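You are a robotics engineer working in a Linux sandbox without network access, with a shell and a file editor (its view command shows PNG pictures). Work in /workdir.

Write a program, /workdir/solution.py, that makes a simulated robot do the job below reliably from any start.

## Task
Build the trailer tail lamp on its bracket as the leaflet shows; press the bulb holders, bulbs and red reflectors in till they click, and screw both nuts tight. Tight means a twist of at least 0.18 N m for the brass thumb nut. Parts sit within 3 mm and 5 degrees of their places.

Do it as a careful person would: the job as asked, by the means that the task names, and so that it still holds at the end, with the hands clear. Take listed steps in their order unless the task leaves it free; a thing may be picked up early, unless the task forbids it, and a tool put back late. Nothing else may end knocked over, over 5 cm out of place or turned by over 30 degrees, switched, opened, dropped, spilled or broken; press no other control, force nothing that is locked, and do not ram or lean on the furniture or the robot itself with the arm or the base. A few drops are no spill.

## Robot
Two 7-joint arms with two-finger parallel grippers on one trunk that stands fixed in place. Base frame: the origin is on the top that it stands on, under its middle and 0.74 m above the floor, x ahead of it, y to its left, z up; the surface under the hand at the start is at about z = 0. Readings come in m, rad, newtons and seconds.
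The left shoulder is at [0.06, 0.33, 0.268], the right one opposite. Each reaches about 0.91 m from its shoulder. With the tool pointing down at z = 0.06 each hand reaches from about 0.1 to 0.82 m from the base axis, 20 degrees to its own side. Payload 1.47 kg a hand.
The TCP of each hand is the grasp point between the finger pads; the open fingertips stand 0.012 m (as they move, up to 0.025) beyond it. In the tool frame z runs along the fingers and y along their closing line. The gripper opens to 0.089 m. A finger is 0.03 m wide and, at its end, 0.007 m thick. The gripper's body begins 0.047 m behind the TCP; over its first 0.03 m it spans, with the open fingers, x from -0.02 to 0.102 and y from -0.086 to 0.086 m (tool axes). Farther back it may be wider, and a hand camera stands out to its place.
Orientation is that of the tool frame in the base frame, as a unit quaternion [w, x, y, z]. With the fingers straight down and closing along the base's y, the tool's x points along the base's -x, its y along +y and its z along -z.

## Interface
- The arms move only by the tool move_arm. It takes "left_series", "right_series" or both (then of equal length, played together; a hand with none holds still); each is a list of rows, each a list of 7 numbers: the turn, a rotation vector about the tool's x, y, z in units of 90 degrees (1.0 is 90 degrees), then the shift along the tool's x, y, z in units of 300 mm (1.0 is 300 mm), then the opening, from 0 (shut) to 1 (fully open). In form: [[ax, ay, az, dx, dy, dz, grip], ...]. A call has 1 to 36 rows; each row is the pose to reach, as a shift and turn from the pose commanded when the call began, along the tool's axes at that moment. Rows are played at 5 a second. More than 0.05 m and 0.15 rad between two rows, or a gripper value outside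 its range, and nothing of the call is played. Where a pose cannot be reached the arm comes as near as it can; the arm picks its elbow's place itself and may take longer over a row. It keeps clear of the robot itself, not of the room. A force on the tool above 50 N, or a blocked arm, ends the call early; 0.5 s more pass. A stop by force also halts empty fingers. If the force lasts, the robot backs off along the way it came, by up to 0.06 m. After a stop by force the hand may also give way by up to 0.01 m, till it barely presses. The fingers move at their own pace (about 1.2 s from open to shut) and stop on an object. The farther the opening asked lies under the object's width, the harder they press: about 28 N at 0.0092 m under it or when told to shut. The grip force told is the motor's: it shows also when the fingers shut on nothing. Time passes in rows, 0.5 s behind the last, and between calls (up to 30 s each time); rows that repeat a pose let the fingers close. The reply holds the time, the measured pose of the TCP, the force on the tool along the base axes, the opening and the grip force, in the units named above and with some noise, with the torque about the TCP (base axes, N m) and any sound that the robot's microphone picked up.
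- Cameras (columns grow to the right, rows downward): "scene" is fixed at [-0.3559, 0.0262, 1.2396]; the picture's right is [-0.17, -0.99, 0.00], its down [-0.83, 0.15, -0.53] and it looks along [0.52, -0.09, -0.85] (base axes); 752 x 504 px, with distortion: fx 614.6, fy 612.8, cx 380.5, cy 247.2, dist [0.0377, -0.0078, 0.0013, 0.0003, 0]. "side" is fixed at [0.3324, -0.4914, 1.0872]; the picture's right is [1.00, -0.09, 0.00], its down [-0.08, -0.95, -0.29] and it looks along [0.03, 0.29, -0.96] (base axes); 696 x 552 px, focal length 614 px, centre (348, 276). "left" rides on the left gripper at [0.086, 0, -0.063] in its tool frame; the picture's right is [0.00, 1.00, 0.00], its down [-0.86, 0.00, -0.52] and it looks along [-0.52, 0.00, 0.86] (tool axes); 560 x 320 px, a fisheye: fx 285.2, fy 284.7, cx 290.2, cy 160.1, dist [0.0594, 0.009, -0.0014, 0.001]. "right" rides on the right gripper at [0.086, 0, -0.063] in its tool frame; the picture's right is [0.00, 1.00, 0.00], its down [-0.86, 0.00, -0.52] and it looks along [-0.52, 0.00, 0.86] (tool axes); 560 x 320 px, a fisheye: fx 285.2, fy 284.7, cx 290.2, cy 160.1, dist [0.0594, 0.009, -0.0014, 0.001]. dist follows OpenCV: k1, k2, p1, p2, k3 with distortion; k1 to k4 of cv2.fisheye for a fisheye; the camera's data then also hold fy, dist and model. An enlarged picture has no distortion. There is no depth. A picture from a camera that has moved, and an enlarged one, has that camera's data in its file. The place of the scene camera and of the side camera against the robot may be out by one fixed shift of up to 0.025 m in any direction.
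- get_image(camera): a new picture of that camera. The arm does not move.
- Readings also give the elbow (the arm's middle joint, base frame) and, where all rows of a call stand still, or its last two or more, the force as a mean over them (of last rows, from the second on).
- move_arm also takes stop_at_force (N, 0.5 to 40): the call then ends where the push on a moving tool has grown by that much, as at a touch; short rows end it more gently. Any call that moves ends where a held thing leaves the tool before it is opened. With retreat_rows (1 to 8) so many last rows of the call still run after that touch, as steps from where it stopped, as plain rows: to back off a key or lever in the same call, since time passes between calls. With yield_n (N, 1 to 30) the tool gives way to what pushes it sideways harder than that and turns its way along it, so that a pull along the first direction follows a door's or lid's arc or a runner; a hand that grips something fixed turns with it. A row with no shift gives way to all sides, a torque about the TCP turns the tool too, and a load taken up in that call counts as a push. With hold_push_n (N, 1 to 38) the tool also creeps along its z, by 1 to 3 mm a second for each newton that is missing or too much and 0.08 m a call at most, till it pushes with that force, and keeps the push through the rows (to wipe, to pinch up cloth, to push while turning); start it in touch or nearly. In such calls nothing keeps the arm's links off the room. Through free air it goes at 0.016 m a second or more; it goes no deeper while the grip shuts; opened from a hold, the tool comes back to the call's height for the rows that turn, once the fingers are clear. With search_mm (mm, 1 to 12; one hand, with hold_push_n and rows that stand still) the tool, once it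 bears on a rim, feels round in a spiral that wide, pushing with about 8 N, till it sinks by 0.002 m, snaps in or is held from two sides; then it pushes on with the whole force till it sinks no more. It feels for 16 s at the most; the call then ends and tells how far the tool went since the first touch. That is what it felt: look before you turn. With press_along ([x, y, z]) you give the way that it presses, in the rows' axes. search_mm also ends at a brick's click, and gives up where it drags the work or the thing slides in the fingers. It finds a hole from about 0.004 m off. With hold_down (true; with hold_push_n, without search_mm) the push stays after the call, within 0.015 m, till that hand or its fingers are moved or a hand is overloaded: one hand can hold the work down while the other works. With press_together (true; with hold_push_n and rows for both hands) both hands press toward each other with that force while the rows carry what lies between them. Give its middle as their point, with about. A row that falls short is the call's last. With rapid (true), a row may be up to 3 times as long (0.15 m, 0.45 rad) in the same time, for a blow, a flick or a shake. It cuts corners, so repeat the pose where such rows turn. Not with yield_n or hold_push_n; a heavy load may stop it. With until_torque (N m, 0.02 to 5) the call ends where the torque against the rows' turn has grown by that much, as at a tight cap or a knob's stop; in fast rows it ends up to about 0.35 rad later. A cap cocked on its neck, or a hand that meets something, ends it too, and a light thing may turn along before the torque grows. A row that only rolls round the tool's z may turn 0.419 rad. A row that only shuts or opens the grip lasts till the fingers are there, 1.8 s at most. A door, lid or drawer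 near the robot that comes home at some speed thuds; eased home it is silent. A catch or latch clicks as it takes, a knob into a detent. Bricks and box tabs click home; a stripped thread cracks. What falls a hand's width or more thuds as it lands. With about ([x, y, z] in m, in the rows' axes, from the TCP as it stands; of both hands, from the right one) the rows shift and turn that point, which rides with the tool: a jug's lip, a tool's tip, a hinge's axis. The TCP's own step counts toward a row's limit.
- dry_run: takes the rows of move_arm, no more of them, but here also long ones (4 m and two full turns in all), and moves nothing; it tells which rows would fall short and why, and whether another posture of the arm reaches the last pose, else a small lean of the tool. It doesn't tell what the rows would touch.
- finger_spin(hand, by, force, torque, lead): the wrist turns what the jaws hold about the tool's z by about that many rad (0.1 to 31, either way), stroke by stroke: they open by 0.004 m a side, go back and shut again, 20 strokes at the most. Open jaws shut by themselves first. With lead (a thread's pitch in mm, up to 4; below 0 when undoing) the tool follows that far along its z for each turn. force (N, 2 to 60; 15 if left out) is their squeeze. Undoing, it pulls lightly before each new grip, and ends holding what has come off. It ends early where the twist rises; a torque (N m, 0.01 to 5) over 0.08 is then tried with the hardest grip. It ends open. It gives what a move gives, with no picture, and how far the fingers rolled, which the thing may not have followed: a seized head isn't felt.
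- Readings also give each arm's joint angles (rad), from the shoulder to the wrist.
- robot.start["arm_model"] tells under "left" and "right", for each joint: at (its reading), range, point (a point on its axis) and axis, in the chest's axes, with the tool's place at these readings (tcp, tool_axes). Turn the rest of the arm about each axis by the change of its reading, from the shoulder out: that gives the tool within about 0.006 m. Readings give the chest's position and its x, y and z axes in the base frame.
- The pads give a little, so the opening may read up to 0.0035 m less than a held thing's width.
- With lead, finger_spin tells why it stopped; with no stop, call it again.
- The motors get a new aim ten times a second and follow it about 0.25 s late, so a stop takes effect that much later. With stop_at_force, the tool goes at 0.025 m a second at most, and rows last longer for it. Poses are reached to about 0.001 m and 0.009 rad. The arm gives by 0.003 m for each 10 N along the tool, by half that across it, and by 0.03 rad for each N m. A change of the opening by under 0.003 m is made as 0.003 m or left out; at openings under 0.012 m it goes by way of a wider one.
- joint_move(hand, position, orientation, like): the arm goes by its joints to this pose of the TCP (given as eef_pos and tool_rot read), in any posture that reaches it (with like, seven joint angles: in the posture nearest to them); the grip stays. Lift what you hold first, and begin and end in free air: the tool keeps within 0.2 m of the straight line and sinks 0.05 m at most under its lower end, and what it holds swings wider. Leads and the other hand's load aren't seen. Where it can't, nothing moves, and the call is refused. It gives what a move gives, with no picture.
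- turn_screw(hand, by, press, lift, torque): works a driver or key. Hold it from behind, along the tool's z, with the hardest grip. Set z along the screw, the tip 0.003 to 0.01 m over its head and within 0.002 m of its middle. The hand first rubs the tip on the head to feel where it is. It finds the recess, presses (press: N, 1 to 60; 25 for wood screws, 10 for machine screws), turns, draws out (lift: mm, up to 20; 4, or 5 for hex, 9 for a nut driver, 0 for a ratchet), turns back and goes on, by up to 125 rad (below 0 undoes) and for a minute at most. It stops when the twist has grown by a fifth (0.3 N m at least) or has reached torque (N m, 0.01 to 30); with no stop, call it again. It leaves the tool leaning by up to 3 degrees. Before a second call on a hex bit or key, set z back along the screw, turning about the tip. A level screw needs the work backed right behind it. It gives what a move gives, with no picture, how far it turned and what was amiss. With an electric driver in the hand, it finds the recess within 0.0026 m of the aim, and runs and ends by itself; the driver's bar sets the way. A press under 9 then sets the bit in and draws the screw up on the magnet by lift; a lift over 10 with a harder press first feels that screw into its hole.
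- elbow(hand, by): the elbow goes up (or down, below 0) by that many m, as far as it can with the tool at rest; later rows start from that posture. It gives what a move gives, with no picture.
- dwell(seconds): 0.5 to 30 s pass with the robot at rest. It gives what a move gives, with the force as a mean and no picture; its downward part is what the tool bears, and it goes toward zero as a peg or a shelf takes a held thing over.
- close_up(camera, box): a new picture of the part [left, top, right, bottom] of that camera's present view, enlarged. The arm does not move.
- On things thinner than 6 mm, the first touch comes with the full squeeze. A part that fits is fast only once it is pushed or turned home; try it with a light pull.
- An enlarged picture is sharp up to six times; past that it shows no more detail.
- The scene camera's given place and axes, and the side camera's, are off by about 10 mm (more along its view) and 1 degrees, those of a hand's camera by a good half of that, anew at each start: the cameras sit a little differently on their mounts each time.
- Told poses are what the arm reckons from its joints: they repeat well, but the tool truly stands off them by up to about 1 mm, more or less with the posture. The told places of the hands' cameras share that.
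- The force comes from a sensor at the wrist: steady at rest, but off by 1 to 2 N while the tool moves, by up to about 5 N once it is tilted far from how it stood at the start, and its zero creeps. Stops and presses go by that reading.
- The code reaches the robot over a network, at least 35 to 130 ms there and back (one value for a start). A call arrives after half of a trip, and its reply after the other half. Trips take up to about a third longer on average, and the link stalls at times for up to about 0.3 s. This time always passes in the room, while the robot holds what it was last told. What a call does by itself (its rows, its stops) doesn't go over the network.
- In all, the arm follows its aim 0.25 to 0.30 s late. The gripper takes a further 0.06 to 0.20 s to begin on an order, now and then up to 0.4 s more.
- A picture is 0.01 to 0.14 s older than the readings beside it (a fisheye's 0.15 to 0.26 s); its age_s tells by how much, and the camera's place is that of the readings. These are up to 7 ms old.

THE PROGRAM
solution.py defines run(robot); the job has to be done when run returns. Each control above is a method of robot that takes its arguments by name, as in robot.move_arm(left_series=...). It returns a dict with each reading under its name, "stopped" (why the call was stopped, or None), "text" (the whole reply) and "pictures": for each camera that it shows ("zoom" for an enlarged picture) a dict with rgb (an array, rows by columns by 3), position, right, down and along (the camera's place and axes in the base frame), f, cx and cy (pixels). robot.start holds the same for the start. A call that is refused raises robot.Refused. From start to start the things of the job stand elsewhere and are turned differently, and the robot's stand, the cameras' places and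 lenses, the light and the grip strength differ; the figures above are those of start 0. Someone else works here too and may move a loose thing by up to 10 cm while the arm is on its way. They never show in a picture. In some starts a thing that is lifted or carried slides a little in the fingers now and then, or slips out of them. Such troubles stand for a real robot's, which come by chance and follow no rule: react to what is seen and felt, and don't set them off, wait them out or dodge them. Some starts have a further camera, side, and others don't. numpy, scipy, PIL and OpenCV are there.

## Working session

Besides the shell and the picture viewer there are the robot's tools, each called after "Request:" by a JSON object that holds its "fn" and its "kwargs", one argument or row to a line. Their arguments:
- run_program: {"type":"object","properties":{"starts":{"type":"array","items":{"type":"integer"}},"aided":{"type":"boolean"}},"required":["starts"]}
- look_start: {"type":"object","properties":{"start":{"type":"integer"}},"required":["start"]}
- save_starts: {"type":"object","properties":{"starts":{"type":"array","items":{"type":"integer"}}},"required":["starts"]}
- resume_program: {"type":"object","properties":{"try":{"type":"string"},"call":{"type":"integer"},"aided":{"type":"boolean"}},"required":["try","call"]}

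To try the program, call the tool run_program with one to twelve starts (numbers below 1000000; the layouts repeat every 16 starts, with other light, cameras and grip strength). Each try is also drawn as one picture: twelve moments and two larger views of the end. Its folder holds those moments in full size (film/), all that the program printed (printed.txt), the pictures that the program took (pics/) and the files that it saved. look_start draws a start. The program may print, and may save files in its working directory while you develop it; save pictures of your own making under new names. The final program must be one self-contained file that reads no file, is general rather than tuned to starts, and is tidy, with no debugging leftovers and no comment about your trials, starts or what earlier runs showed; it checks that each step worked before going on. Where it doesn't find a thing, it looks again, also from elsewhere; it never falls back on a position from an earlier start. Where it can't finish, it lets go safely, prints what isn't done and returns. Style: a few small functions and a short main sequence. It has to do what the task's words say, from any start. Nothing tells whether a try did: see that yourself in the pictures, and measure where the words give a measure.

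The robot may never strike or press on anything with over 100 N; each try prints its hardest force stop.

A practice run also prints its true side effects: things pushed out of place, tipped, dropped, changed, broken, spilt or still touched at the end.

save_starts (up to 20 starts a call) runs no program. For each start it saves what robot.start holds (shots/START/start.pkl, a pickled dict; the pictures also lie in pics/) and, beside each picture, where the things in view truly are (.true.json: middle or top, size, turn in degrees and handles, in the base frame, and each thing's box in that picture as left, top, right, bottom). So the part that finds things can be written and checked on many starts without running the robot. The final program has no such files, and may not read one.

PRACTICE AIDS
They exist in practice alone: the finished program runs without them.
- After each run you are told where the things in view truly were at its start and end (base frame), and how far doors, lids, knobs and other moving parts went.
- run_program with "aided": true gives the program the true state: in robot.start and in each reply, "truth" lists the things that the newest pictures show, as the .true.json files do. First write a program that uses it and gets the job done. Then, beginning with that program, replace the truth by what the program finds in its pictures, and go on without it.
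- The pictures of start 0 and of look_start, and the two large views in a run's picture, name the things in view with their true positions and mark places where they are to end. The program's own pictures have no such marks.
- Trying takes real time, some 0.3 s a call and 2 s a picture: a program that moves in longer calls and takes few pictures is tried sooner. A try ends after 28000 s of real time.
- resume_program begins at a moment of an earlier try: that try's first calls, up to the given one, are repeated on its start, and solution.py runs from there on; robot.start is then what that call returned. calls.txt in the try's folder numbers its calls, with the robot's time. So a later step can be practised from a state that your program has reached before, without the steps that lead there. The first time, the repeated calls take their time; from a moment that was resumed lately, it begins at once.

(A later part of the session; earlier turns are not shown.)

```bash
cd /workdir && cat src/40_looking.py src/50_shapes.py src/60_seeing.py
```

```text
# ---------------------------------------------------------------- taking pictures

COLOURS = {  # ranges of hue, of saturation, of brightness against the table's and against that nearby
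    "red": ((-20, 14), (0.38, 2)), "orange": ((18, 41), (0.5, 2)), "brass": ((39, 62), (0.3, 2)), "blue": ((195, 235), (0.22, 2)),
    "wood": ((22, 46), (0.22, 0.66)), "plain": (None, (-1, 0.35)), "dark": (None, (-1, 0.35), (-1, 0.82)),
    "pale": (None, (-1, 0.25), (0.88, 9)), "white": (None, (-1, 0.28), (0.9, 9), (1.06, 9))}
CAMERA = Pose(np.array([0.086, 0.0, -0.063]), turn([0.0, -0.543, 0.0]) @ turn([0.0, 0.0, np.pi / 2]))


class View:
    """An enlarged picture from a hand's camera, round a point and some angle to each side of it."""

    def __init__(self, arm, point, angle):
        cell, lens = arm.cell, arm.cell.robot.start["pictures"][arm.name]
        x, y, z = (arm.pose @ CAMERA).inverse() @ point
        off = np.arctan2(np.hypot(x, y), z)
        middle = [lens["cx"], lens["cy"]] + lens["f"] * off * (1 + lens["dist"][0] * off ** 2) * unit(np.array([x, y]))
        size, half = np.array(lens["rgb"].shape[1::-1]), lens["f"] * angle * np.array([1.0, 0.6])
        middle = np.clip(middle, half, size - half)
        cell.call("dwell", seconds=0.5)
        picture = cell.call("close_up", camera=arm.name, box=np.r_[middle - half, middle + half].astype(int).tolist())["pictures"]["zoom"]
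        self.arm, self.point, self.rgb, self.f = arm, point, np.asarray(picture["rgb"], np.uint8), picture["f"]
        self.centre = np.array([picture["cx"], picture["cy"]]) - 0.5
        axes = np.array([picture["right"], picture["down"], picture["along"]]).T
        self.told, self.tool = Pose(np.array(picture["position"]), Rotation.from_matrix(axes).as_matrix()), arm.pose
        self.balls = np.concatenate([a.chain.balls(a.joints[None], hand_balls(a.opening)[a is arm:])[0] for a in cell.arms])
        self.develop()

    def develop(self):
        """Take out the colour cast, and work out the slopes in units of the picture's grain."""
        smooth = cv2.GaussianBlur(np.float32(self.rgb), (0, 0), 0.9)
        some = smooth[::4, ::4].reshape(-1, 3)
        grey = some[(np.ptp(some, axis=1) < 0.22 * some.max(1)) & (some.max(1) > 70)]
        smooth = smooth / np.median(grey if len(grey) > 100 else some + 1, 0)
        hue, saturation, brightness = cv2.split(cv2.cvtColor(smooth, cv2.COLOR_RGB2HSV))
        self.scale = self.f / np.linalg.norm(self.point - self.camera.p)
        coarse = cv2.resize(np.uint8(np.clip(brightness * 100, 1, 255)), None, None, *[min(1.0, 200 / self.scale)] * 2, cv2.INTER_AREA)
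        nearby = cv2.resize(np.float32(cv2.medianBlur(coarse, 17)), hue.shape[::-1]) / 100
        self.tones = [(hue + 60) % 360 - 60, saturation, brightness, brightness / nearby]
        slopes = np.gradient(smooth, axis=(1, 0))
        grain = 0.004 + 2.5 * np.median(np.linalg.norm(slopes[0][::3, ::3], axis=2))
        self.slopes = [slope / np.float32(grain) for slope in slopes]

    @lru_cache(20)
    def colour(self, name):
        """For each pixel, how far it is of a colour (0 to 1). A mirror has none, but is "busy" with edges."""
        if name == "busy":
            edgy = np.float32(np.abs(self.grain(1.0)) > 0.4)
            return np.clip(4 * cv2.GaussianBlur(edgy, (0, 0), 0.005 * self.scale), 0, 1) * self.colour("plain")
        within = [np.minimum(tone - span[0], span[1] - tone) / soft
                  for tone, span, soft in zip(self.tones, COLOURS[name], (6, 0.12, 0.15, 0.1)) if span]
        return np.clip(0.5 + np.min(within, 0), 0, 1)

    @lru_cache(8)
    def grain(self, blur):
        """For each pixel, the doubled direction across the edges near it, as a complex number of size 0 to 1."""
        gx, gy = self.slopes
        xx, yy, xy = (cv2.GaussianBlur(np.einsum("ijk,ijk->ij", a, b), (0, 0), blur) for a, b in ((gx, gx), (gy, gy), (gx, gy)))
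        return np.pad(((xx - yy + 2j * xy) / (xx + yy + 1.0))[1:-1, 1:-1], 1)

    @property
    def camera(self):
        return self.told @ self.arm.camera_error

    def pixels(self, points):
        local = self.camera.inverse() @ points
        return local[..., :2] / np.maximum(local[..., 2:], 1e-3) * self.f + self.centre

    def look_up(self, image, points, offsets=np.zeros((1, 3))):
        """The values of an image at each point plus each offset."""
        camera = self.camera
        x, y, z = np.float32(camera.inverse() @ points).T[:, :, None] + np.float32(offsets @ camera.R).T[:, None]
        scale, (cx, cy) = np.float32(self.f) / np.maximum(z, 1e-3), np.float32(self.centre + 0.5)
        height, width = image.shape
        return image.take(np.int32(np.clip(y * scale + cy, 0, height - 1)) * width + np.int32(np.clip(x * scale + cx, 0, width - 1)))

    def rays(self, pixels):
        return np.c_[(pixels - self.centre) / self.f, np.ones(len(pixels))] @ self.camera.R.T

    def sees(self, points, blocks=(), margin=0.0):
        """Which points are in the picture and hidden neither by the robot nor by the blocks."""
        pixels, eye = self.pixels(points), self.camera.p
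        seen = ((pixels > 2) & (pixels < np.array(self.rgb.shape[1::-1]) - 3)).all(1)
        seen[seen] = ~balls_hide(self.balls + [0, 0, 0, margin / 3], eye, points[seen])
        for b in [*self.arm.cell.own, *blocks]:
            seen[seen] = ~b.hides(eye, points[seen], margin)
        return seen


def viewpoints(arm, point, distance, slant, yaws):
    """Clear postures from which the arm's camera sees a point, each with a cost."""
    sight = CAMERA.R @ unit(np.array([0.0, -0.12, 1.0]))
    tools = [downward([0, 0, 0], yaw, lean) for yaw in yaws for lean in (-0.35, 0.0, 0.3, 0.6, 0.9, 1.2)]
    tools = [t.shifted(point - t @ (CAMERA.p + sight * distance)) for t in tools]
    q, k = arm.postures(tools)
    if not len(q):
        return []
    carried, blocks = arm.carried(), arm.cell.own + arm.cell.blocks()
    clear = (arm.clearance(q, carried) > ON_THE_WAY + [0.01, 0.01, 0.01]).all(1)
    found = []
    for posture, tool, balls in zip(q[clear], np.array(tools)[k[clear]], arm.chain.balls(q, carried[1:])[clear]):
        eye, spots = tool @ CAMERA.p, point + np.r_[level(around(4)) * 0.02, [UP * 0]] + UP * 0.045
        hidden = np.any([balls_hide(balls, eye, spots)] + [b.hides(eye, spots) for b in blocks], 0).mean()
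        cost = 3 * hidden + 2 * abs(np.arccos(unit(eye - point)[2]) - slant) + 0.7 * arm.resting
        found.append((cost + 0.1 * arm.distance(posture[None])[0] + 0.7 * arm.awkwardness(posture[None])[0], arm, posture))
    return found


def look_at(arms, point, distance, angle, slant=0.3, yaws=around(12), whim=0.0):
    """Take a picture of a point from some distance; with a whim, from a less obvious side."""
    found = [f for arm in arms for f in viewpoints(arm, point, distance, slant, yaws)]
    found.sort(key=lambda f: f[0] + whim * f[1].cell.random.random())
    for _, arm, posture in found[:4]:
        if arm.travel(posture, tries=1):
            return View(arm, point, angle)
    return None


# ---------------------------------------------------------------- what the things look like (sizes in mm)

MM = 0.001


def ring(radius, z, x=0.0, y=0.0, sides=48):
    return (level(np.linspace(0, 2 * np.pi, sides + 1)) * radius + [x, y, z]) * MM


def oblong(xs, ys, z):
    return np.array([[xs[i], ys[j], z] for i, j in ((0, 0), (1, 0), (1, 1), (0, 1), (0, 0))]) * MM


def dots(line, step):
    """Evenly spaced points on a line of straight legs, each with the line's direction: (n, 6)."""
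    legs = np.diff(line, axis=0)
    ends = np.cumsum(np.linalg.norm(legs, axis=1))
    count = max(int(ends[-1] / step), min(len(legs) * 3, 14))
    at = (np.arange(count) + 0.5) * ends[-1] / count
    k = np.searchsorted(ends, at)
    return np.c_[line[k + 1] - unit(legs[k]) * (ends[k] - at)[:, None], unit(legs[k])]


class Shape:
    """A thing in its own frame, put together from turned bodies, boxes, holes, lines and spots of colour."""

    def __init__(self, step):
        self.step, self.bodies, self.solids, self.holes, self.paint = step * MM, [], [], [], {}
        self.marks, self.skin = np.zeros((0, 6)), np.zeros((0, 3))

    def lines(self, *lines):
        self.marks = np.vstack([self.marks] + [dots(line, self.step) for line in lines])
        return self

    def turned(self, *profile, x=0.0, y=0.0, outline=True):
        """A convex body round an upright axis, from its profile of (radius, height) pairs."""
        self.bodies += [np.vstack([ring(r, z, x, y)[1:] for r, z in profile])] * outline
        self.skin = np.vstack([self.skin] + [ring(r, z, x, y, 8)[1:] for r, z in (profile[0], max(profile), profile[-1])])
        self.solids += [post(np.array([x, y, z0]) * MM, min(r0, r1) * MM, (z1 - z0) * MM) for (r0, z0), (r1, z1) in zip(profile, profile[1:])]
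        return self

    def box(self, xs, ys, zs, edges=True, frame=upright([0, 0, 0])):
        rims = [frame @ oblong(xs, ys, z) for z in zs]
        self.solids.append(block(frame, *np.array([xs, ys, zs]) * MM))
        self.skin = np.vstack([self.skin] + [np.r_[rim[1:], dots(rim, 0.025)[:, :3]] for rim in rims])
        return self.lines(*rims[zs[1] - zs[0] < 5:]) if edges else self

    def hole(self, radius, top, bottom, x=0.0, y=0.0, narrows_to=None):
        self.holes.append((np.array([x, y, top]) * MM, radius * MM, dots(ring(narrows_to or radius, bottom, x, y), self.step)))
        return self.lines(ring(radius, top, x, y))

    def painted(self, colour, *spots):
        self.paint[colour] = np.vstack(spots)
        return self

    def edges(self, eye):
        """The edges that show from an eye point: points on them and their directions."""
        found = [self.marks]
        for cloud in self.bodies:
            sight = unit(cloud.mean(0) - eye)
            flat = (cloud - eye) @ np.linalg.svd(sight[None])[2][1:].T / ((cloud - eye) @ sight)[:, None]
            hull = cv2.convexHull(np.float32(flat), returnPoints=False)[:, 0]
            found.append(dots(cloud[np.r_[hull, hull[0]]], self.step))
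        exits = [f[:, :3] for f in found]
        for middle, radius, far_rim in self.holes:
            mouth = eye + (far_rim[:, :3] - eye) * ((middle[2] - eye[2]) / (far_rim[:, 2:3] - eye[2]))
            inside = (np.linalg.norm(mouth - middle, axis=1) < radius - 0.0005) & (eye[2] > middle[2])
            found.append(far_rim[inside])
            exits.append(mouth[inside])
        found, exits = np.vstack(found), np.vstack(exits)
        end_on = np.abs((unit(found[:, :3] - eye) * found[:, 3:]).sum(1)) > 0.85
        found = found[~np.any([end_on] + [solid.hides(eye, exits, -0.0001) for solid in self.solids], 0)]
        return found[:, :3], found[:, 3:]

    def spots(self, eye):
        """Its spots by colour, less those that a body of its main colour hides from an eye point."""
        (colour, main), *others = self.paint.items()
        bodies = [solid for solid in self.solids if solid.distance(main).min() < -0.001]
        shown = {name: spots[sum(body.hides(eye, spots) for body in bodies) + np.zeros(len(spots)) == 0] for name, spots in others}
        return {colour: main, **{name: spots for name, spots in shown.items() if len(spots)}}

    @cached_property
    def middle(self):
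        return (self.skin.min(0) + self.skin.max(0)) / 2

    def blocks(self, pose):
        return [Block(pose @ solid.pose, solid.half, solid.radius) for solid in self.solids]

    def balls(self, pose):
        return np.c_[pose @ self.skin, np.full(len(self.skin), 0.002)]


SOCKETS, STUDS, PEG_LINE, PLATE_TOP = (-62, 0, 62), (-120, 120), -66, 4


def bracket_shape():
    shape = Shape(5).box((-160, 160), (-93.3, 47), (0, PLATE_TOP)).box((-140, 140), (-30, 30), (PLATE_TOP, 14))
    for x in SOCKETS:
        shape.hole(9.5, 14, PLATE_TOP, x).lines(oblong((x - 20, x + 20), (-52, -40), PLATE_TOP))
    for x in STUDS:
        shape.turned((4, 14), (4, 69), (3, 70), x=x).lines(ring(3, 70, x))
        shape.turned((8, PLATE_TOP), (8, 10), (7, 11), x=x, y=PEG_LINE)
    shape.painted("dark", *[oblong((-x, x), (-18, 18), 14)[1:] for x in (31, 100)])
    shape.painted("pale", oblong((-95, 95), (-84, 39), PLATE_TOP)[1:], oblong((-150, 150), (-84, 0), PLATE_TOP)[1:])
    return shape.painted("orange", ring(2, PLATE_TOP, -62, -46, 2)).painted("red", ring(2, PLATE_TOP, 0, -46, 2))


def strip_shape(colour, height, window, stud_hole):
    shape = Shape(5).box((-140, 140), (-30, 30), (0, height))
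    for x, radius in [(x, window) for x in SOCKETS] + [(x, stud_hole) for x in STUDS]:
        shape.hole(radius, height, 0, x)
    return shape.painted(colour, *[oblong((-x, x), (-20, 20), height)[1:] for x in (31, 93, 130)])


def holder_shape(colour):
    shape = Shape(2).turned((8, 0), (8, 11.3)).turned((12, 11.3), (12, 27.5), (11.5, 28)).hole(7.8, 28, 16.2)
    return shape.painted(colour, ring(9.8, 27, sides=8), ring(9, 18, sides=4))


def cup_shape():
    shape = Shape(3).turned((25.5, 0), (25.5, 26), outline=False).lines(ring(25.6, 26)).hole(23.2, 26, 2.8, narrows_to=12.4)
    return shape.painted("busy", ring(23, 26, sides=8))


def lens_shape(colour):
    shape = Shape(3.5).turned((21, 0), (21, 7)).turned((25.5, 7), (25.5, 8.6))
    shape.turned((21.7, 8.6), (21.7, 26.3), (18.4, 32.8), (12.4, 37), (4, 38))
    return shape.painted(colour, ring(17, 26, sides=8), ring(8, 30, sides=3))


def bulb_shape(colour):
    shape = Shape(2).turned((6.5, 0), (7.2, 1.5), (7.2, 17), outline=False)
    shape.turned((9.4, 17), (9.4, 37.7), (8.6, 40), (5.6, 42.3), (2, 43))
    shape.lines(ring(6.9, 1), *[ring(9.5, z) for z in (17, 22, 24.7, 29, 31.7)])
    shape.painted(colour, *[np.array([[-6, y, z] for y in (-4, 0, 4)]) * MM for z in (19.5, 35, 38)])
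    return shape.painted("plain", ring(3, 7, sides=4))


def washer_shape():
    return Shape(2).turned((11, 0), (11, 3)).hole(4.4, 3, 0).painted("white", ring(7.8, 3, sides=10))


def nut_shape():
    return Shape(2).turned((12.8, 0), (12.8, 16)).lines(ring(12.8, 16)).hole(4, 16, 0).painted("brass", ring(8.5, 16, sides=10))


def reflector_shape():
    shape = Shape(3).turned((20, 0), (20, 12), (17, 13.6), (4, 14.2)).lines(ring(20, 9.8))
    return shape.painted("red", ring(14, 13.6, sides=8), ring(6, 14, sides=3))


def rack_shape():
    shape = Shape(4).box((-50, 50), (-20, 70), (0, 6)).box((-50, 50), (30, 66), (6, 18))
    for x in (-35, 0, 35):
        shape.lines(ring(8.5, 18, x, 48))
    return shape.painted("wood", oblong((-43, 43), (-13, 20), 6)[1:], oblong((-18, 18), (37, 60), 18)[1:], oblong((0, 0), (-12, 12), 6)[1:3])


def rest_shape():
    return Shape(5).box((-130, 130), (-22, 22), (0, 12)).box((-98, -82), (-36, 36), (0, 12)).box((82, 98), (-36, 36), (0, 12))


def leaflet_shape():
    sheet = Pose(UP * 0.003, turn([np.pi / 3, 0, 0]))
    shape = Shape(8).box((-212, 212), (0, 301), (-2, 0), frame=sheet).box((-212, 212), (0, 160), (0, 3), edges=False)
    shape.lines(*[sheet @ oblong((-x, x), (95, y), 0) for x, y in ((203, 183), (101.5, 271))], sheet @ oblong((0, 101.5), (7, 95), 0))
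    shape.painted("dark", sheet @ (np.array([[52, 140, 0], [52, 55, 0], [150, 61, 0], [-152, 225, 0], [-150, 50, 0]]) * MM))
    return shape.painted("pale", *[sheet @ oblong((-x, x), (14, y), 0)[1:] for x, y in ((195, 110), (95, 195), (10, 103))])


def tape_shape():
    return Shape(5).turned((55, 0), (55, 48)).lines(ring(55, 48), ring(39, 48)).painted("red", ring(47, 48, sides=12))


def can_shape():
    return Shape(5).turned((53, 0), (53, 125)).lines(ring(53, 125)).painted("busy", ring(48, 125, sides=12))


class Grip:
    """How wide a part is between the fingers, between which heights, and how low they may reach at its seat."""

    def __init__(self, width, band, lowest):
        self.width, self.band, self.lowest = width * MM, np.array(band) * MM, lowest * MM


@dataclass(eq=False)
class Kind:
    """A sort of thing: its shape, the turns that make it look different, how it is gripped and how it is laid out."""
    name: str
    shape: Shape
    yaws: tuple = (0.0,)
    grip: Grip = None
    stance: Pose = field(default_factory=lambda: upright([0, 0, 0]))

    @property
    def round(self):
        return all(solid.radius for solid in self.shape.solids)

    def alike(self, pose):
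        """The poses in which it would look the same and have the same side down."""
        return [pose.spun(a) for a in around(1 if lies(pose) else 16 if self.round else 2)]

    def resting(self, tilt):
        """Its pose on the bench when it is tipped over by an angle."""
        pose = Pose(np.zeros(3), turn([0, tilt, 0]))
        return pose.shifted(-(pose @ self.shape.middle) * [1, 1, 0] - UP * (pose @ self.shape.skin)[:, 2].min())


LAMP_COLOURS = ("orange", "red", "white")
LYING = Pose(np.array([-21.5, 0, 9.5]) * MM, turn([0, np.pi / 2, 0]))
BRACKET = Kind("bracket", bracket_shape(), around(120))
LEAFLET = Kind("leaflet", leaflet_shape(), around(90))
RACK = Kind("rack", rack_shape(), around(48))
REST = Kind("gasket's rest", rest_shape())
TAPE = Kind("tape", tape_shape())
CAN = Kind("can", can_shape())
GASKET = Kind("gasket", strip_shape("blue", 4, 13, 5), around(120)[:60], Grip(60, (0, 4), -3), upright([0, 0, 0.012]))
COVER = Kind("cover", strip_shape("dark", 34, 23, 5), around(120)[:60], Grip(60, (0, 34), 12))
HOLDERS = [Kind(f"{c} holder", holder_shape(c), grip=Grip(24, (10, 28), 16)) for c in LAMP_COLOURS]
BULBS = [Kind(f"{c} bulb", bulb_shape(c), around(24), Grip(19, (17, 38), 26.5), LYING) for c in LAMP_COLOURS]
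LENSES = [Kind(f"{c} lens", lens_shape(c), grip=Grip(43, (10, 28), 12)) for c in LAMP_COLOURS]
CUP = Kind("cup", cup_shape(), grip=Grip(51, (0, 26), 10))
WASHER = Kind("washer", washer_shape(), grip=Grip(22, (0, 3), -2.5), stance=upright([0, 0, 0.018]))
NUT = Kind("nut", nut_shape(), grip=Grip(26, (0, 16), 4))
REFLECTOR = Kind("reflector", reflector_shape(), grip=Grip(40, (0, 11), 3))


# ---------------------------------------------------------------- finding shapes in pictures

def sample(image, pixels):
    pixels = np.float32(pixels)
    return cv2.remap(image, pixels[..., 0], pixels[..., 1], cv2.INTER_LINEAR, borderMode=cv2.BORDER_REPLICATE)


def match_edges(view, shape, pose, reach, blocks):
    """The picture's edge next to each visible edge point of the shape, up to some metres off.

    Gives the points, the normal of the plane through the eye and that edge, and how clear the edge is (0 to 1).
    """
    eye = view.camera.p
    points, directions = shape.edges(pose.inverse() @ eye)
    points, directions = pose @ points, directions @ pose.R.T
    seen = view.sees(points, blocks, 0.001)
    points, directions = points[seen], directions[seen]
    if not len(points):
        return points, points, np.zeros(0), 0.0
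    at = view.pixels(points)
    along = unit(view.pixels(points + 1e-4 * directions) - at)
    across = along[:, ::-1] * [1, -1]
    span = np.maximum(reach * view.f / np.linalg.norm(points - eye, axis=1), 1.2)
    steps = np.linspace(-1.2, 1.2, 2 * int(min(span.max(), 20)) + 9)
    spots = at[:, None] + (span[:, None] * steps)[..., None] * across[:, None]
    gx, gy = (sample(slope, spots) for slope in view.slopes)
    slope, stray = (np.linalg.norm(gx * way[:, None, :1] + gy * way[:, None, 1:], axis=2) for way in (across, along))
    clear = np.clip((slope ** 2 - 4 * stray ** 2) / (slope ** 2 + 1.0), 0.0, 1.0)
    a, b, c = slope[:, :-2], slope[:, 1:-1], slope[:, 2:]
    clear = clear[:, 1:-1] * ((b >= a) & (b > c))
    best = np.arange(len(at)), np.argmax(clear * b ** 0.3 * np.exp(-steps[1:-1] ** 2), 1)
    shift = steps[1:-1][best[1]] + (steps[1] - steps[0]) * np.clip(0.5 * (a - c)[best] / np.minimum((a - 2 * b + c)[best], -1e-9), -1, 1)
    found = at + (span * shift)[:, None] * across
    return points, unit(np.cross(view.rays(found), view.rays(found + along))), clear[best], seen.mean()


def fit(views, shape, pose, spread, reaches, blocks=(), axes=np.eye(3), calibrate=False):
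    """Move a shape till its edges lie on those in the views.

    The spread tells how far it may be off: three shifts and three turns along the given axes. With calibrate,
    the place of the camera on its hand is put right as well.
    """
    arm, change = views[0].arm, np.zeros(12)
    start, mount = pose, arm.camera_error
    stiffness = np.diag(np.r_[spread, [0.005, 0.005, 0.01, 0.01, 0.01, 0.01] if calibrate else np.full(6, 1e-7)] ** -2.0)
    for reach in reaches:
        matches = [(view, view.camera, *match_edges(view, shape, pose, reach, blocks)[:3]) for view in views]
        rows, misses, weights, noises = [], [], [], []
        for view, camera, points, normals, clear in matches:
            rows.append(np.c_[normals @ axes, np.cross(points - pose.p, normals) @ axes,
                              -normals @ camera.R, -np.cross(points - camera.p, normals) @ camera.R])
            misses.append(((points - camera.p) * normals).sum(1))
            noises.append(0.25 * np.maximum(reach, 1.5 * np.linalg.norm(points - camera.p, axis=1) / view.f))
            weights.append(clear * min(1.0, 60 / (len(clear) + 1)))
        rows, misses, weights, noises = (np.concatenate(x) for x in (rows, misses, weights, noises))
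        step = np.zeros(12)
        for width in (4.0, 2.0, 1.5, 1.0, 1.0):
            w = weights / (noises ** 2 + ((misses + rows @ step) / width) ** 2)
            step = -np.linalg.solve((rows.T * w) @ rows + stiffness, (rows.T * w) @ misses + stiffness @ change)
        change += step
        pose = start.nudged(np.r_[axes @ change[:3], axes @ change[3:6]])
        if calibrate:
            arm.camera_error = mount @ Pose(change[6:9], turn(change[9:]))
    return pose


def likeness(view, shape, pose, blocks=()):
    """How well the picture shows the shape in this pose (0 to 1), and what share of it is in sight."""
    _, _, clear, share = match_edges(view, shape, pose, 0.2 * shape.step, blocks)
    colours = [1.0]
    for colour, spots in shape.spots(pose.inverse() @ view.camera.p).items():
        spots = (pose @ spots)[view.sees(pose @ spots, blocks)]
        colours.append(view.look_up(view.colour(colour), spots).mean() if len(spots) else 0.5)
    return (clear.mean() * min(1.0, 0.25 + min(colours)) if share else 0.0), share


def coloured_spots(view, colour, height, size, stride):
    """Points at a height over the table where the picture shows a colour, and edges within some distance."""
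    wide = int(size * view.scale) + 1
    patch = cv2.dilate(view.colour(colour), np.ones((2 * stride + 1,) * 2)) > 0.5
    patch &= cv2.blur(np.abs(view.grain(1.0)), (wide, wide)) > 0.12
    rays, eye = view.rays(np.argwhere(patch[::stride, ::stride])[:, ::-1] * stride), view.camera.p
    rays = rays[unit(rays)[:, 2] < -0.45]
    return eye + rays * ((height - eye[2]) / rays[:, 2:])


def guesses(view, shape, stance, yaws, blocks, count, within):
    """Rough poses for a thing that rests in the given stance: where its colours and edges suit the picture best."""
    colour, main = next(iter(shape.paint.items()))
    size, stride = np.ptp(shape.skin, axis=0).max(), max(1, round(0.9 * shape.step * view.scale))
    anchor = main[np.argmin(np.linalg.norm(main - main.mean(0), axis=1))]
    spots = coloured_spots(view, colour, (stance @ anchor)[2], min(2 * size, 0.11), stride)
    spots = spots[within.distance(spots) < 0]
    spots, found, chosen = spots[view.sees(spots, blocks)], [], []
    for yaw in yaws:
        pose = upright([0, 0, 0], yaw) @ stance
        pose, good, paint = pose.shifted(-(pose @ anchor)), spots, np.ones(len(spots))
        for name, places in shape.spots(pose.inverse() @ UP).items():
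            paint = np.minimum(paint, view.look_up(view.colour(name), good, pose @ places).mean(1))
            good, paint = good[paint > 0.45], paint[paint > 0.45]
        tiles = np.floor(good[:, :2] / (size + 0.04)) @ [1, 1000]
        for tile in np.unique(tiles):
            here, middle = good[tiles == tile], good[tiles == tile].mean(0)
            points, directions = (x[::1 + len(x) // 70] @ pose.R.T for x in shape.edges(pose.shifted(middle).inverse() @ view.camera.p))
            along = unit(np.subtract(*view.pixels(points + pose.p + middle + [1e-4 * directions, 0 * directions]))) @ [1, -1j]
            edges = (view.look_up(view.grain(0.5 * stride), here, points + pose.p) @ np.complex64(-along ** 2)).real / (len(points) + 1)
            score = edges * np.minimum(1.0, 0.25 + paint[tiles == tile])
            for _ in range(2):
                k = np.argmax(score)
                found.append((score[k], pose.shifted(here[k])))
                score[np.linalg.norm(here - here[k], axis=1) < min(0.6 * size, 0.02)] = 0.0
    for score, pose in sorted(found, key=lambda f: -f[0]):
        if score > 0.25 and len(chosen) < count and all(np.abs(pose @ shape.skin - p @ shape.skin).max() > 3 * shape.step for p in chosen):
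            chosen.append(pose)
    return chosen
```

```bash
cd /workdir && cat src/70_world.py src/80_planning.py
```

```text
# ---------------------------------------------------------------- knowing where everything is

SURE, HUNCH = 0.55, 0.3  # the likeness from which a thing counts as seen, or as worth a closer look
FURNITURE = [GASKET, COVER, RACK, TAPE, CAN]
SMALL_PARTS = [*HOLDERS, *BULBS, *LENSES, CUP, CUP, CUP, NUT, NUT, REFLECTOR, REFLECTOR]


@dataclass(eq=False)
class Part:
    """One thing on the bench. It has no pose while it is in a hand or not found."""
    kind: Kind
    pose: Pose = None
    last_seen: np.ndarray = None
    handled: bool = False
    fast: bool = False
    fitted: bool = False

    def __str__(self):
        return self.kind.name

    @property
    def middle(self):
        return self.pose @ self.kind.shape.middle

    def lose(self):
        self.last_seen, self.pose = self.middle if self.pose else self.last_seen, None

    def stances(self):
        """The ways in which it may rest, each with the turns to try. Once handled, it may have fallen over."""
        kind = self.kind
        if not self.handled:
            return [(kind.stance, kind.yaws)]
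        if not kind.round:
            return [(kind.resting(0), kind.yaws), (upright([0, 0, 0.015]), kind.yaws)]
        return [(kind.resting(0), (0,)), (kind.resting(np.pi / 2), around(24)), (kind.resting(np.pi), (0,))]


def first(cell, kind):
    return next(part for part in cell.parts if part.kind is kind)


def bench(cell):
    return block(cell.lamp, (-0.66, 0.66), (-0.42, 0.42), (-1, 1))


def squared(kind, pose):
    """The pose with a slight tilt taken out; a round thing that lies is rolled till its y is level."""
    axis = pose.R[:, 2]
    if np.sin(pose.tilt) < 0.05:
        return Pose(pose.p, turn(np.cross(axis, UP * np.sign(axis[2]))) @ pose.R)
    side = unit(np.cross(UP, axis))
    return Pose(pose.p, np.array([np.cross(side, axis), side, axis]).T) if kind.round and lies(pose) else pose


def grounded(kind, pose):
    """The pose set right down on the bench, or on the thing's stand, where it is nearly there."""
    low, stand = ((p @ kind.shape.skin)[:, 2].min() for p in (pose, kind.stance))
    return next((pose.shifted(UP * (z - low)) for z in (stand, 0.0) if abs(z - low) < 0.003), pose)


def examine(views, kind, pose, blocks, aside=0.01, height=0.001, tilt=0.005):
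    """Fit a thing from a pose that may be off by so much. Gives how well the views show it there, and its pose."""
    shape, standing = kind.shape, np.sin(pose.tilt) < 0.05
    spread = [aside, aside, height, *[tilt if standing else 0.06] * 2, 1e-4 if standing and kind.round else 20 * aside]
    pose = fit(views, shape, pose, spread, shape.step * np.array([1.5, 1.2, 0.8, 0.5, 0.3, 0.2]), blocks)
    each = [fit([view], shape, pose, [0.001] * 3 + [0.003] * 3, [0.001, 0.0005], blocks) for view in views] if views[1:] else [pose]
    scores, shares = np.array([likeness(view, shape, own, blocks) for view, own in zip(views, each)]).T
    weights = (shares / [np.linalg.norm(view.camera.p - pose.p) for view in views]) ** 2 + 1e-9
    return np.average(scores, weights=weights) * min(1.0, shares.max() / 0.6), squared(kind, pose)


def recognise(cell, views, kinds, within):
    """Give places to the missing things of some kinds, the clearest first; doubtful ones are kept as hunches."""
    blocks, found, checked = cell.blocks(), [], []
    missing = [part for part in cell.parts if part.kind in kinds and not part.pose and all(arm.load is not part for arm in cell.arms)]
    for view, part in itertools.product(views, {(part.kind, part.handled): part for part in missing}.values()):
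        for stance, yaws in part.stances():
            for guess in guesses(view, part.kind.shape, stance, yaws, blocks, 4, within):
                found.append((*examine([view], part.kind, guess, blocks), part.kind, view))
    for score, pose, kind, view in sorted(found, key=lambda f: -f[0]):
        if score > HUNCH and all(k is not kind or np.linalg.norm(p.p - pose.p) > 2 * kind.shape.step for _, p, k in checked):
            near = [v for v in views if v is view or np.linalg.norm(v.camera.p - pose.p) < 0.55]
            checked.append((*examine(near, kind, pose, blocks), kind))
    for score, pose, kind in sorted(checked, key=lambda f: -f[0]):
        part, middle = next((part for part in missing if part.kind is kind and not part.pose), None), pose @ kind.shape.middle
        if part and within.distance(middle) < 0 < gap(np.r_[middle, 0.003][None], cell.own + cell.blocks()):
            if score > SURE:
                part.pose = pose
            elif score > HUNCH:
                cell.hunches.append((score, kind, middle))


def take_stock(cell, views):
    """Find what is missing in the views: large things first, as they hide the small ones."""
    recognise(cell, views, [LEAFLET], block(cell.lamp, (-0.4, 0.4), (0.1, 0.42), (0, 0.3)))
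    recognise(cell, views, FURNITURE, bench(cell))
    rack, rest, gasket = (first(cell, kind) for kind in (RACK, REST, GASKET))
    if gasket.pose and not rest.pose:
        rest.pose = gasket.pose @ GASKET.stance.inverse()
    views = [view for view in views if np.linalg.norm(view.camera.p - view.point) < 0.6]
    if rack.pose:
        recognise(cell, views, [WASHER], block(rack.pose, (-0.045, 0.045), (-0.02, 0.02), (0, 0.03)))
    recognise(cell, views, SMALL_PARTS + [part.kind for part in cell.parts if part.handled], bench(cell))
    if first(cell, LEAFLET).pose:
        cell.keep_out.pop("leaflet", None)
    if all(first(cell, kind).pose for kind in (TAPE, CAN)):
        cell.keep_out.pop("unseen", None)


def places_to_look(cell, part):
    """Where to look for a part, from how far and how widely: at hunches, where it was last seen, and all over."""
    points = cell.lamp @ grid((-0.54, 0.54), (-0.3, 0.3), 0.18)
    start = cell.lamp.p if part.last_seen is None else part.last_seen * [1, 1, 0]
    points = [start] * 2 + sorted(points[points[:, 0] > -0.2], key=lambda point: np.linalg.norm(point - start))
    size = np.ptp(part.kind.shape.skin, axis=0).max()
    for point in points * 2:
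        for _ in range(3):
            hunches = [h for h in cell.hunches if h[1] is part.kind and gap(np.r_[h[2], 0][None], cell.blocks()) > 0]
            if hunches:
                place = max(hunches, key=lambda h: h[0])[2]
                yield place * [1, 1, 0], 0.22 + 0.6 * size, 0.25 + size
                cell.hunches = [h for h in cell.hunches if h[1] is not part.kind or np.linalg.norm(h[2] - place) > 0.03]
        yield point, 0.3 + 0.4 * size, 0.55


def look_for(cell, part):
    """Take new pictures, from changing sides, till a missing part shows."""
    for count, (point, distance, angle) in enumerate(places_to_look(cell, part)):
        if part.pose:
            return
        view = look_at(cell.arms, point, distance, angle, whim=min(2.0, 0.7 * count))
        if view:
            take_stock(cell, [view])
    if not part.pose:
        raise Trouble(f"the {part} is nowhere to be seen")


def find_bracket(cell):
    """Look over the bench from high up, with either arm and in several directions, till the bracket shows."""
    cell.keep_out["unseen"] = block(upright([0, 0, 0]), (-2, 2), (-2, 2), (0, 0.27))
    arms, views, found = sorted(cell.arms, key=lambda arm: abs(arm.pose.p[1])), [], []
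    for inward, lean in ((0.45, 0.6), (0.2, 0.75), (0.6, 0.35), (0.0, 0.5)):
        for arm in arms + arms[:1]:
            bearing = -inward * np.sign(arm.chain.shoulder[1])
            lookout = downward(arm.chain.shoulder * [1, 1, 0] + level(bearing) * 0.27 + UP * 0.44, bearing, lean)
            for posture in arm.postures([lookout], (0.0,))[0]:
                if np.linalg.norm(arm.pose.p - lookout.p) > 0.02:
                    arm.travel(posture, tries=3)
        for arm in arms:
            views.append(view := View(arm, arm.pose @ CAMERA @ [0, -0.05, 1], 0.75))
            for guess in guesses(view, BRACKET.shape, BRACKET.stance, BRACKET.yaws, (), 3, post([0, 0, -1], 0.9, 2)):
                pose = fit([view], BRACKET.shape, guess, [0.02, 0.02, 0.005, 0.01, 0.01, 0.05], [0.008, 0.005, 0.003, 0.002])
                found.append((np.prod(likeness(view, BRACKET.shape, pose)), upright(pose.p * [1, 1, 0], pose.yaw)))
        if any(score > SURE for score, _ in found):
            return max(found, key=lambda f: f[0])[1], views
    raise Trouble("the bracket is nowhere to be seen")


def calibrate(arm, views, lamp):
    """Work out from pictures of the bracket how the camera sits on the hand; gives the bracket's pose."""
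    shape = BRACKET.shape
    views = [view for view in views if view.arm is arm and view.sees(lamp @ shape.skin).mean() > 0.4]
    if len(views) >= 2:
        reaches = np.array([12, 12, 8, 8, 5, 5, 3, 2, 1, 0.6, 0.6]) * MM
        lamp = fit(views, shape, lamp, [0.02, 0.02, 1e-4, 1e-4, 1e-4, 0.05], reaches, calibrate=True)
        if np.median([likeness(view, shape, lamp)[0] for view in views]) > SURE:
            return lamp
    raise Trouble(f"the {arm.name} camera does not agree with itself on the bracket")


def lookout_points(cell):
    """Points on the bench whose surroundings together cover it."""
    points = [[u, v if abs(u) > 0.3 else min(v, 0.1), 0] for u in (-0.45, -0.16, 0.16, 0.45) for v in (-0.32, -0.05, 0.22)]
    return [point for point in cell.lamp @ points if point[0] > -0.2]


def survey(cell):
    """Find the bracket, calibrate both cameras on it, and find everything else."""
    lamp, views = find_bracket(cell)
    cell.lamp = lamp
    cell.parts = [Part(BRACKET, lamp)] + [Part(kind) for kind in [LEAFLET, REST, *FURNITURE, *SMALL_PARTS, WASHER, WASHER]]
    cell.keep_out = {"wall": block(lamp, (-2, 2), (0.39, 1), (0, 2)), "unseen": block(lamp, (-2, 2), (-2, 2), (0, 0.13)),
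                     "leaflet": block(lamp, (-0.3, 0.3), (0.17, 0.4), (0, 0.29))}
    for arm in cell.arms:
        arm.choose_rest()
    for arm in cell.arms:
        views += [look_at([arm], lamp @ [0, -0.02, 0], 0.3, 0.55, 0.45, side + np.array([-0.6, -0.2, 0.2, 0.6])) for side in around(3)]
        views += [look_at([arm], point, 0.42, 0.55, 0.35) for point in lookout_points(cell) if (point[1] > 0) == (arm.name == "left")]
    views = [view for view in views if view]
    left, right = (calibrate(arm, views, lamp) for arm in cell.arms)
    cell.lamp = cell.parts[0].pose = upright((left.p + right.p) * [0.5, 0.5, 0], heading(left.R[:, 0] + right.R[:, 0]))
    take_stock(cell, views)
    for part in cell.parts:
        if part.kind is not REST:
            look_for(cell, part)


# ---------------------------------------------------------------- choosing how to move a part

HOVER = 0.07


@dataclass
class Plan:
    """One pick and place: which arm, how it holds the part, and its postures above both ends."""
    cost: float
    arm: Arm
    hold: Pose
    opening: float
    source: Pose
    target: Pose
    above_source: np.ndarray
    above_target: np.ndarray


def slant(tool):
    return np.pi - tool.tilt


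def floor_under(kind, pose):
    """The part's pose above the lowest level that the fingertips may reach beside it."""
    heights = (pose @ kind.shape.skin)[:, 2]
    margin = min(0.002, np.ptp(heights) / 5)
    return pose.shifted(-UP * max(margin, heights.min() + min(kind.grip.lowest, margin)))


def holds(kind, floors):
    """Tool poses in a part's frame that grip it well and keep the fingertips above the floors, each with a cost."""
    line, length = np.linspace(*kind.grip.band, 16)[:, None] * UP, np.ptp(kind.grip.band)
    offsets = grid((-0.012, 0.012), (-0.015, 0.028), 0.0005)[:, [0, 2, 1]]
    for lean in around(32)[:17]:
        axes = downward([0, 0, 0], 0, lean).R
        tips = line.mean(0) + offsets @ axes.T
        corners = tips[:, None] + oblong((-15, 15), np.array([-1, 1]) * (kind.grip.width / MM / 2 + 12), 0)[1:] @ axes.T
        clear = np.all([(floor @ corners)[..., 2].min(1) > -1e-6 for floor in floors], 0)
        across, _, ahead = np.moveaxis((line - tips[:, None]) @ axes, -1, 0)
        covered = length * ((np.abs(across) < 0.013) & (ahead < -0.0005)).mean(1) * clear
        k = np.argmax(covered + clear * (0.05 * offsets[:, 2] - 0.1 * np.abs(offsets[:, 0])))
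        if covered[k] > min(0.005, 0.4 * length):
            hold = Pose(tips[k] - tip_reach(kind.grip.width) * axes[:, 2], axes)
            cost = max(0.0, 1 - covered[k] / min(length, 0.012)) + 20 * abs(offsets[k, 0])
            yield from [(cost, hold), (cost, hold.spun(np.pi))]


def reach(arm, tools, backs, openings, but):
    """At which of the tool poses an arm can work, coming from some way back: numbers, costs, and postures back there."""
    hand = np.concatenate([hand_balls(opening) for opening in openings])
    hand[hand[:, 3] > 0.01, 3] += 0.004
    q, numbers = arm.postures(tools)
    deep, least = q, np.ones((len(q), 3))
    for share in (0.0, 0.1, 0.4, 1.0):
        if not len(q):
            break
        q, true = arm.chain.solve([tools[k].shifted(share * backs[k]) for k in numbers], q)
        room = arm.clearance(q, hand, but)
        true &= (room > [0.0003, 0.001, -0.0005]).all(1) & (np.abs(q - deep).max(1) < 1.0)
        q, deep, numbers, least = q[true], deep[true], numbers[true], np.minimum(least, room if share else 1.0)[true]
    tight = np.clip(1 - least[:, :2] / [0.007, 0.02], 0, 1) ** 2 @ [1.5, 1.0]
    return numbers, tight + np.maximum(arm.awkwardness(deep), arm.awkwardness(q)), q


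@dataclass
class Taking:
    """One way for an arm to take a part from where it is."""
    cost: float
    arm: Arm
    part: Part
    pose: Pose
    hold: Pose
    opening: float

    @cached_property
    def approaches(self):
        """The poses of the part that the arm can take it in, with costs and the postures to come from."""
        sources = self.part.kind.alike(self.pose)
        tools = [source @ self.hold for source in sources]
        openings = self.opening, self.part.kind.grip.width
        numbers, costs, postures = reach(self.arm, tools, [-HOVER * tool.R[:, 2] for tool in tools], openings, [self.part])
        return [sources[k] for k in numbers], costs, postures


def takings(cell, part, stance, floor, steepest, whim):
    """The ways to take a part so that it can be put down in a stance, the best first."""
    kind, found = part.kind, []
    for roll in (0, 0.2, -0.2, 0.4, -0.4) if kind.round and lies(part.pose) else (0,):
        pose = part.pose.spun(roll)
        for cost, hold in holds(kind, [floor_under(kind, pose), floor]):
            slants = slant(pose @ hold), slant(stance @ hold)
            if slants[0] < 1.25 and slants[1] < steepest:
                cost += 4 * abs(roll) + slants[0] ** 2 + (1.25 * slants[1] / steepest) ** 2
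                found += [Taking(cost + narrow + 0.3 * arm.resting + whim * cell.random.random(), arm, part, pose, hold, kind.grip.width + play)
                          for narrow, play in ((0.0, 0.018), (0.7, 0.009)) for arm in cell.arms]
    return sorted(found, key=lambda taking: taking.cost)


def plan_move(ways, targets, extra, rise, whim):
    """The best way to bring a part to one of the target poses, or None."""
    best = None
    for way in ways:
        if best and way.cost > best.cost - 0.25:
            break
        (sources, taking, start), arm, random = way.approaches, way.arm, way.arm.cell.random
        if sources:
            tools, opening = [target @ way.hold for target in targets], way.part.kind.grip.width + 0.009
            k, placing, end = reach(arm, tools, [UP * rise] * len(tools), (opening,), [way.part])
            total = way.cost + taking[:, None] + placing + extra[k] + 0.06 * np.linalg.norm((start[:, None] - end) * JOINT_WEIGHTS, axis=2)
            total += whim * random.random((len(sources), 1)) + whim * random.random(len(k))
            if len(k) and (not best or total.min() < best.cost):
                a, b = np.unravel_index(np.argmin(total), total.shape)
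                best = Plan(total[a, b], arm, way.hold, way.opening, sources[a], targets[k[b]], start[a], end[b])
    return best


def plan_fitting(cell, part, step, whim):
    """A move straight to the part's seat, or None."""
    targets = part.kind.alike(step.seat(cell.lamp).shifted(UP * step.play))
    ways = takings(cell, part, targets[0], upright([0, 0, -part.kind.grip.lowest]), 0.62, whim)
    return plan_move(ways, targets, np.zeros(len(targets)), step.entry + 0.03 - step.play, whim)


def free_spots(cell, part, seat):
    """Open places on the bench, near the part and easy for an arm that can also work at the seat; with costs."""
    spots = cell.lamp @ grid((-0.58, 0.58), (-0.33, 0.33), 0.02)
    size = np.ptp(part.kind.shape.skin, axis=0).max() / 2
    room = gap(np.c_[spots, np.full(len(spots), size)][:, None], [*cell.own, *cell.blocks([part]), *cell.keep_out.values()])
    reaches = [np.linalg.norm(np.r_[[seat.p], spots][:, :2] - arm.chain.shoulder[:2], axis=1) for arm in cell.arms]
    awkward = np.maximum(np.abs(np.array(reaches) - 0.46) - 0.17, 0)
    cost = 8 * (awkward[:, 1:] + awkward[:, :1]).min(0) + 20 * np.maximum(0, 0.06 - room) + 100 * (room < 0.012)
    cost += 1.5 * np.linalg.norm(spots - part.middle, axis=1) + np.linalg.norm(spots - seat.p, axis=1)
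    for _ in range(24):
        k = np.argmin(cost)
        if cost[k] < 100:
            yield spots[k], cost[k]
        cost[np.linalg.norm(spots - spots[k], axis=1) < 0.07] = np.inf


def hard_to_raise(cell, pose):
    """A cost for a lying part whose top points where a leaning hand would have little room or reach."""
    wrist = pose.p + 0.2 * (pose.R[:, 2] + UP)
    off = min(abs(np.hypot(*(wrist - arm.chain.shoulder)[:2]) - 0.44) for arm in cell.arms)
    return 8 * max(0.0, off - 0.08) + 30 * (0.1 - gap(np.r_[wrist, 0.05][None], cell.own + cell.blocks()))


def plan_relay(cell, part, step, whim, tilt=0.0):
    """A move to an open place, or None. The part is to stand where it can be fitted from, or to lie where it can be raised."""
    spots, stance = list(free_spots(cell, part, step.seat(cell.lamp))), part.kind.resting(tilt)
    ways = takings(cell, part, stance, floor_under(part.kind, stance), 1.25, whim)
    for group in [spots[k:k + 4] for k in range(0, len(spots), 4)]:
        targets = [upright(spot, yaw) @ stance for spot, _ in group for yaw in around(12)]
        costs = np.repeat([cost for _, cost in group], 12) + [hard_to_raise(cell, target) if tilt else 0.0 for target in targets]
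        plan = plan_move(ways, targets, costs, 0.06, whim)
        if plan:
            here, part.pose = part.pose, plan.target
            onward, part.pose = (plan_relay if tilt else plan_fitting)(cell, part, step, 0.0), here
            if onward:
                return plan
    return None


def plan_next(cell, part, step, whim):
    """The next move for a part, and whether it leads to the seat."""
    direct = plan_fitting(cell, part, step, whim)
    plan = direct or plan_relay(cell, part, step, whim) or part.kind.round and plan_relay(cell, part, step, whim, np.pi / 2)
    if not plan:
        raise Trouble(f"no arm can take the {part} from where it lies")
    return plan, plan is direct
```

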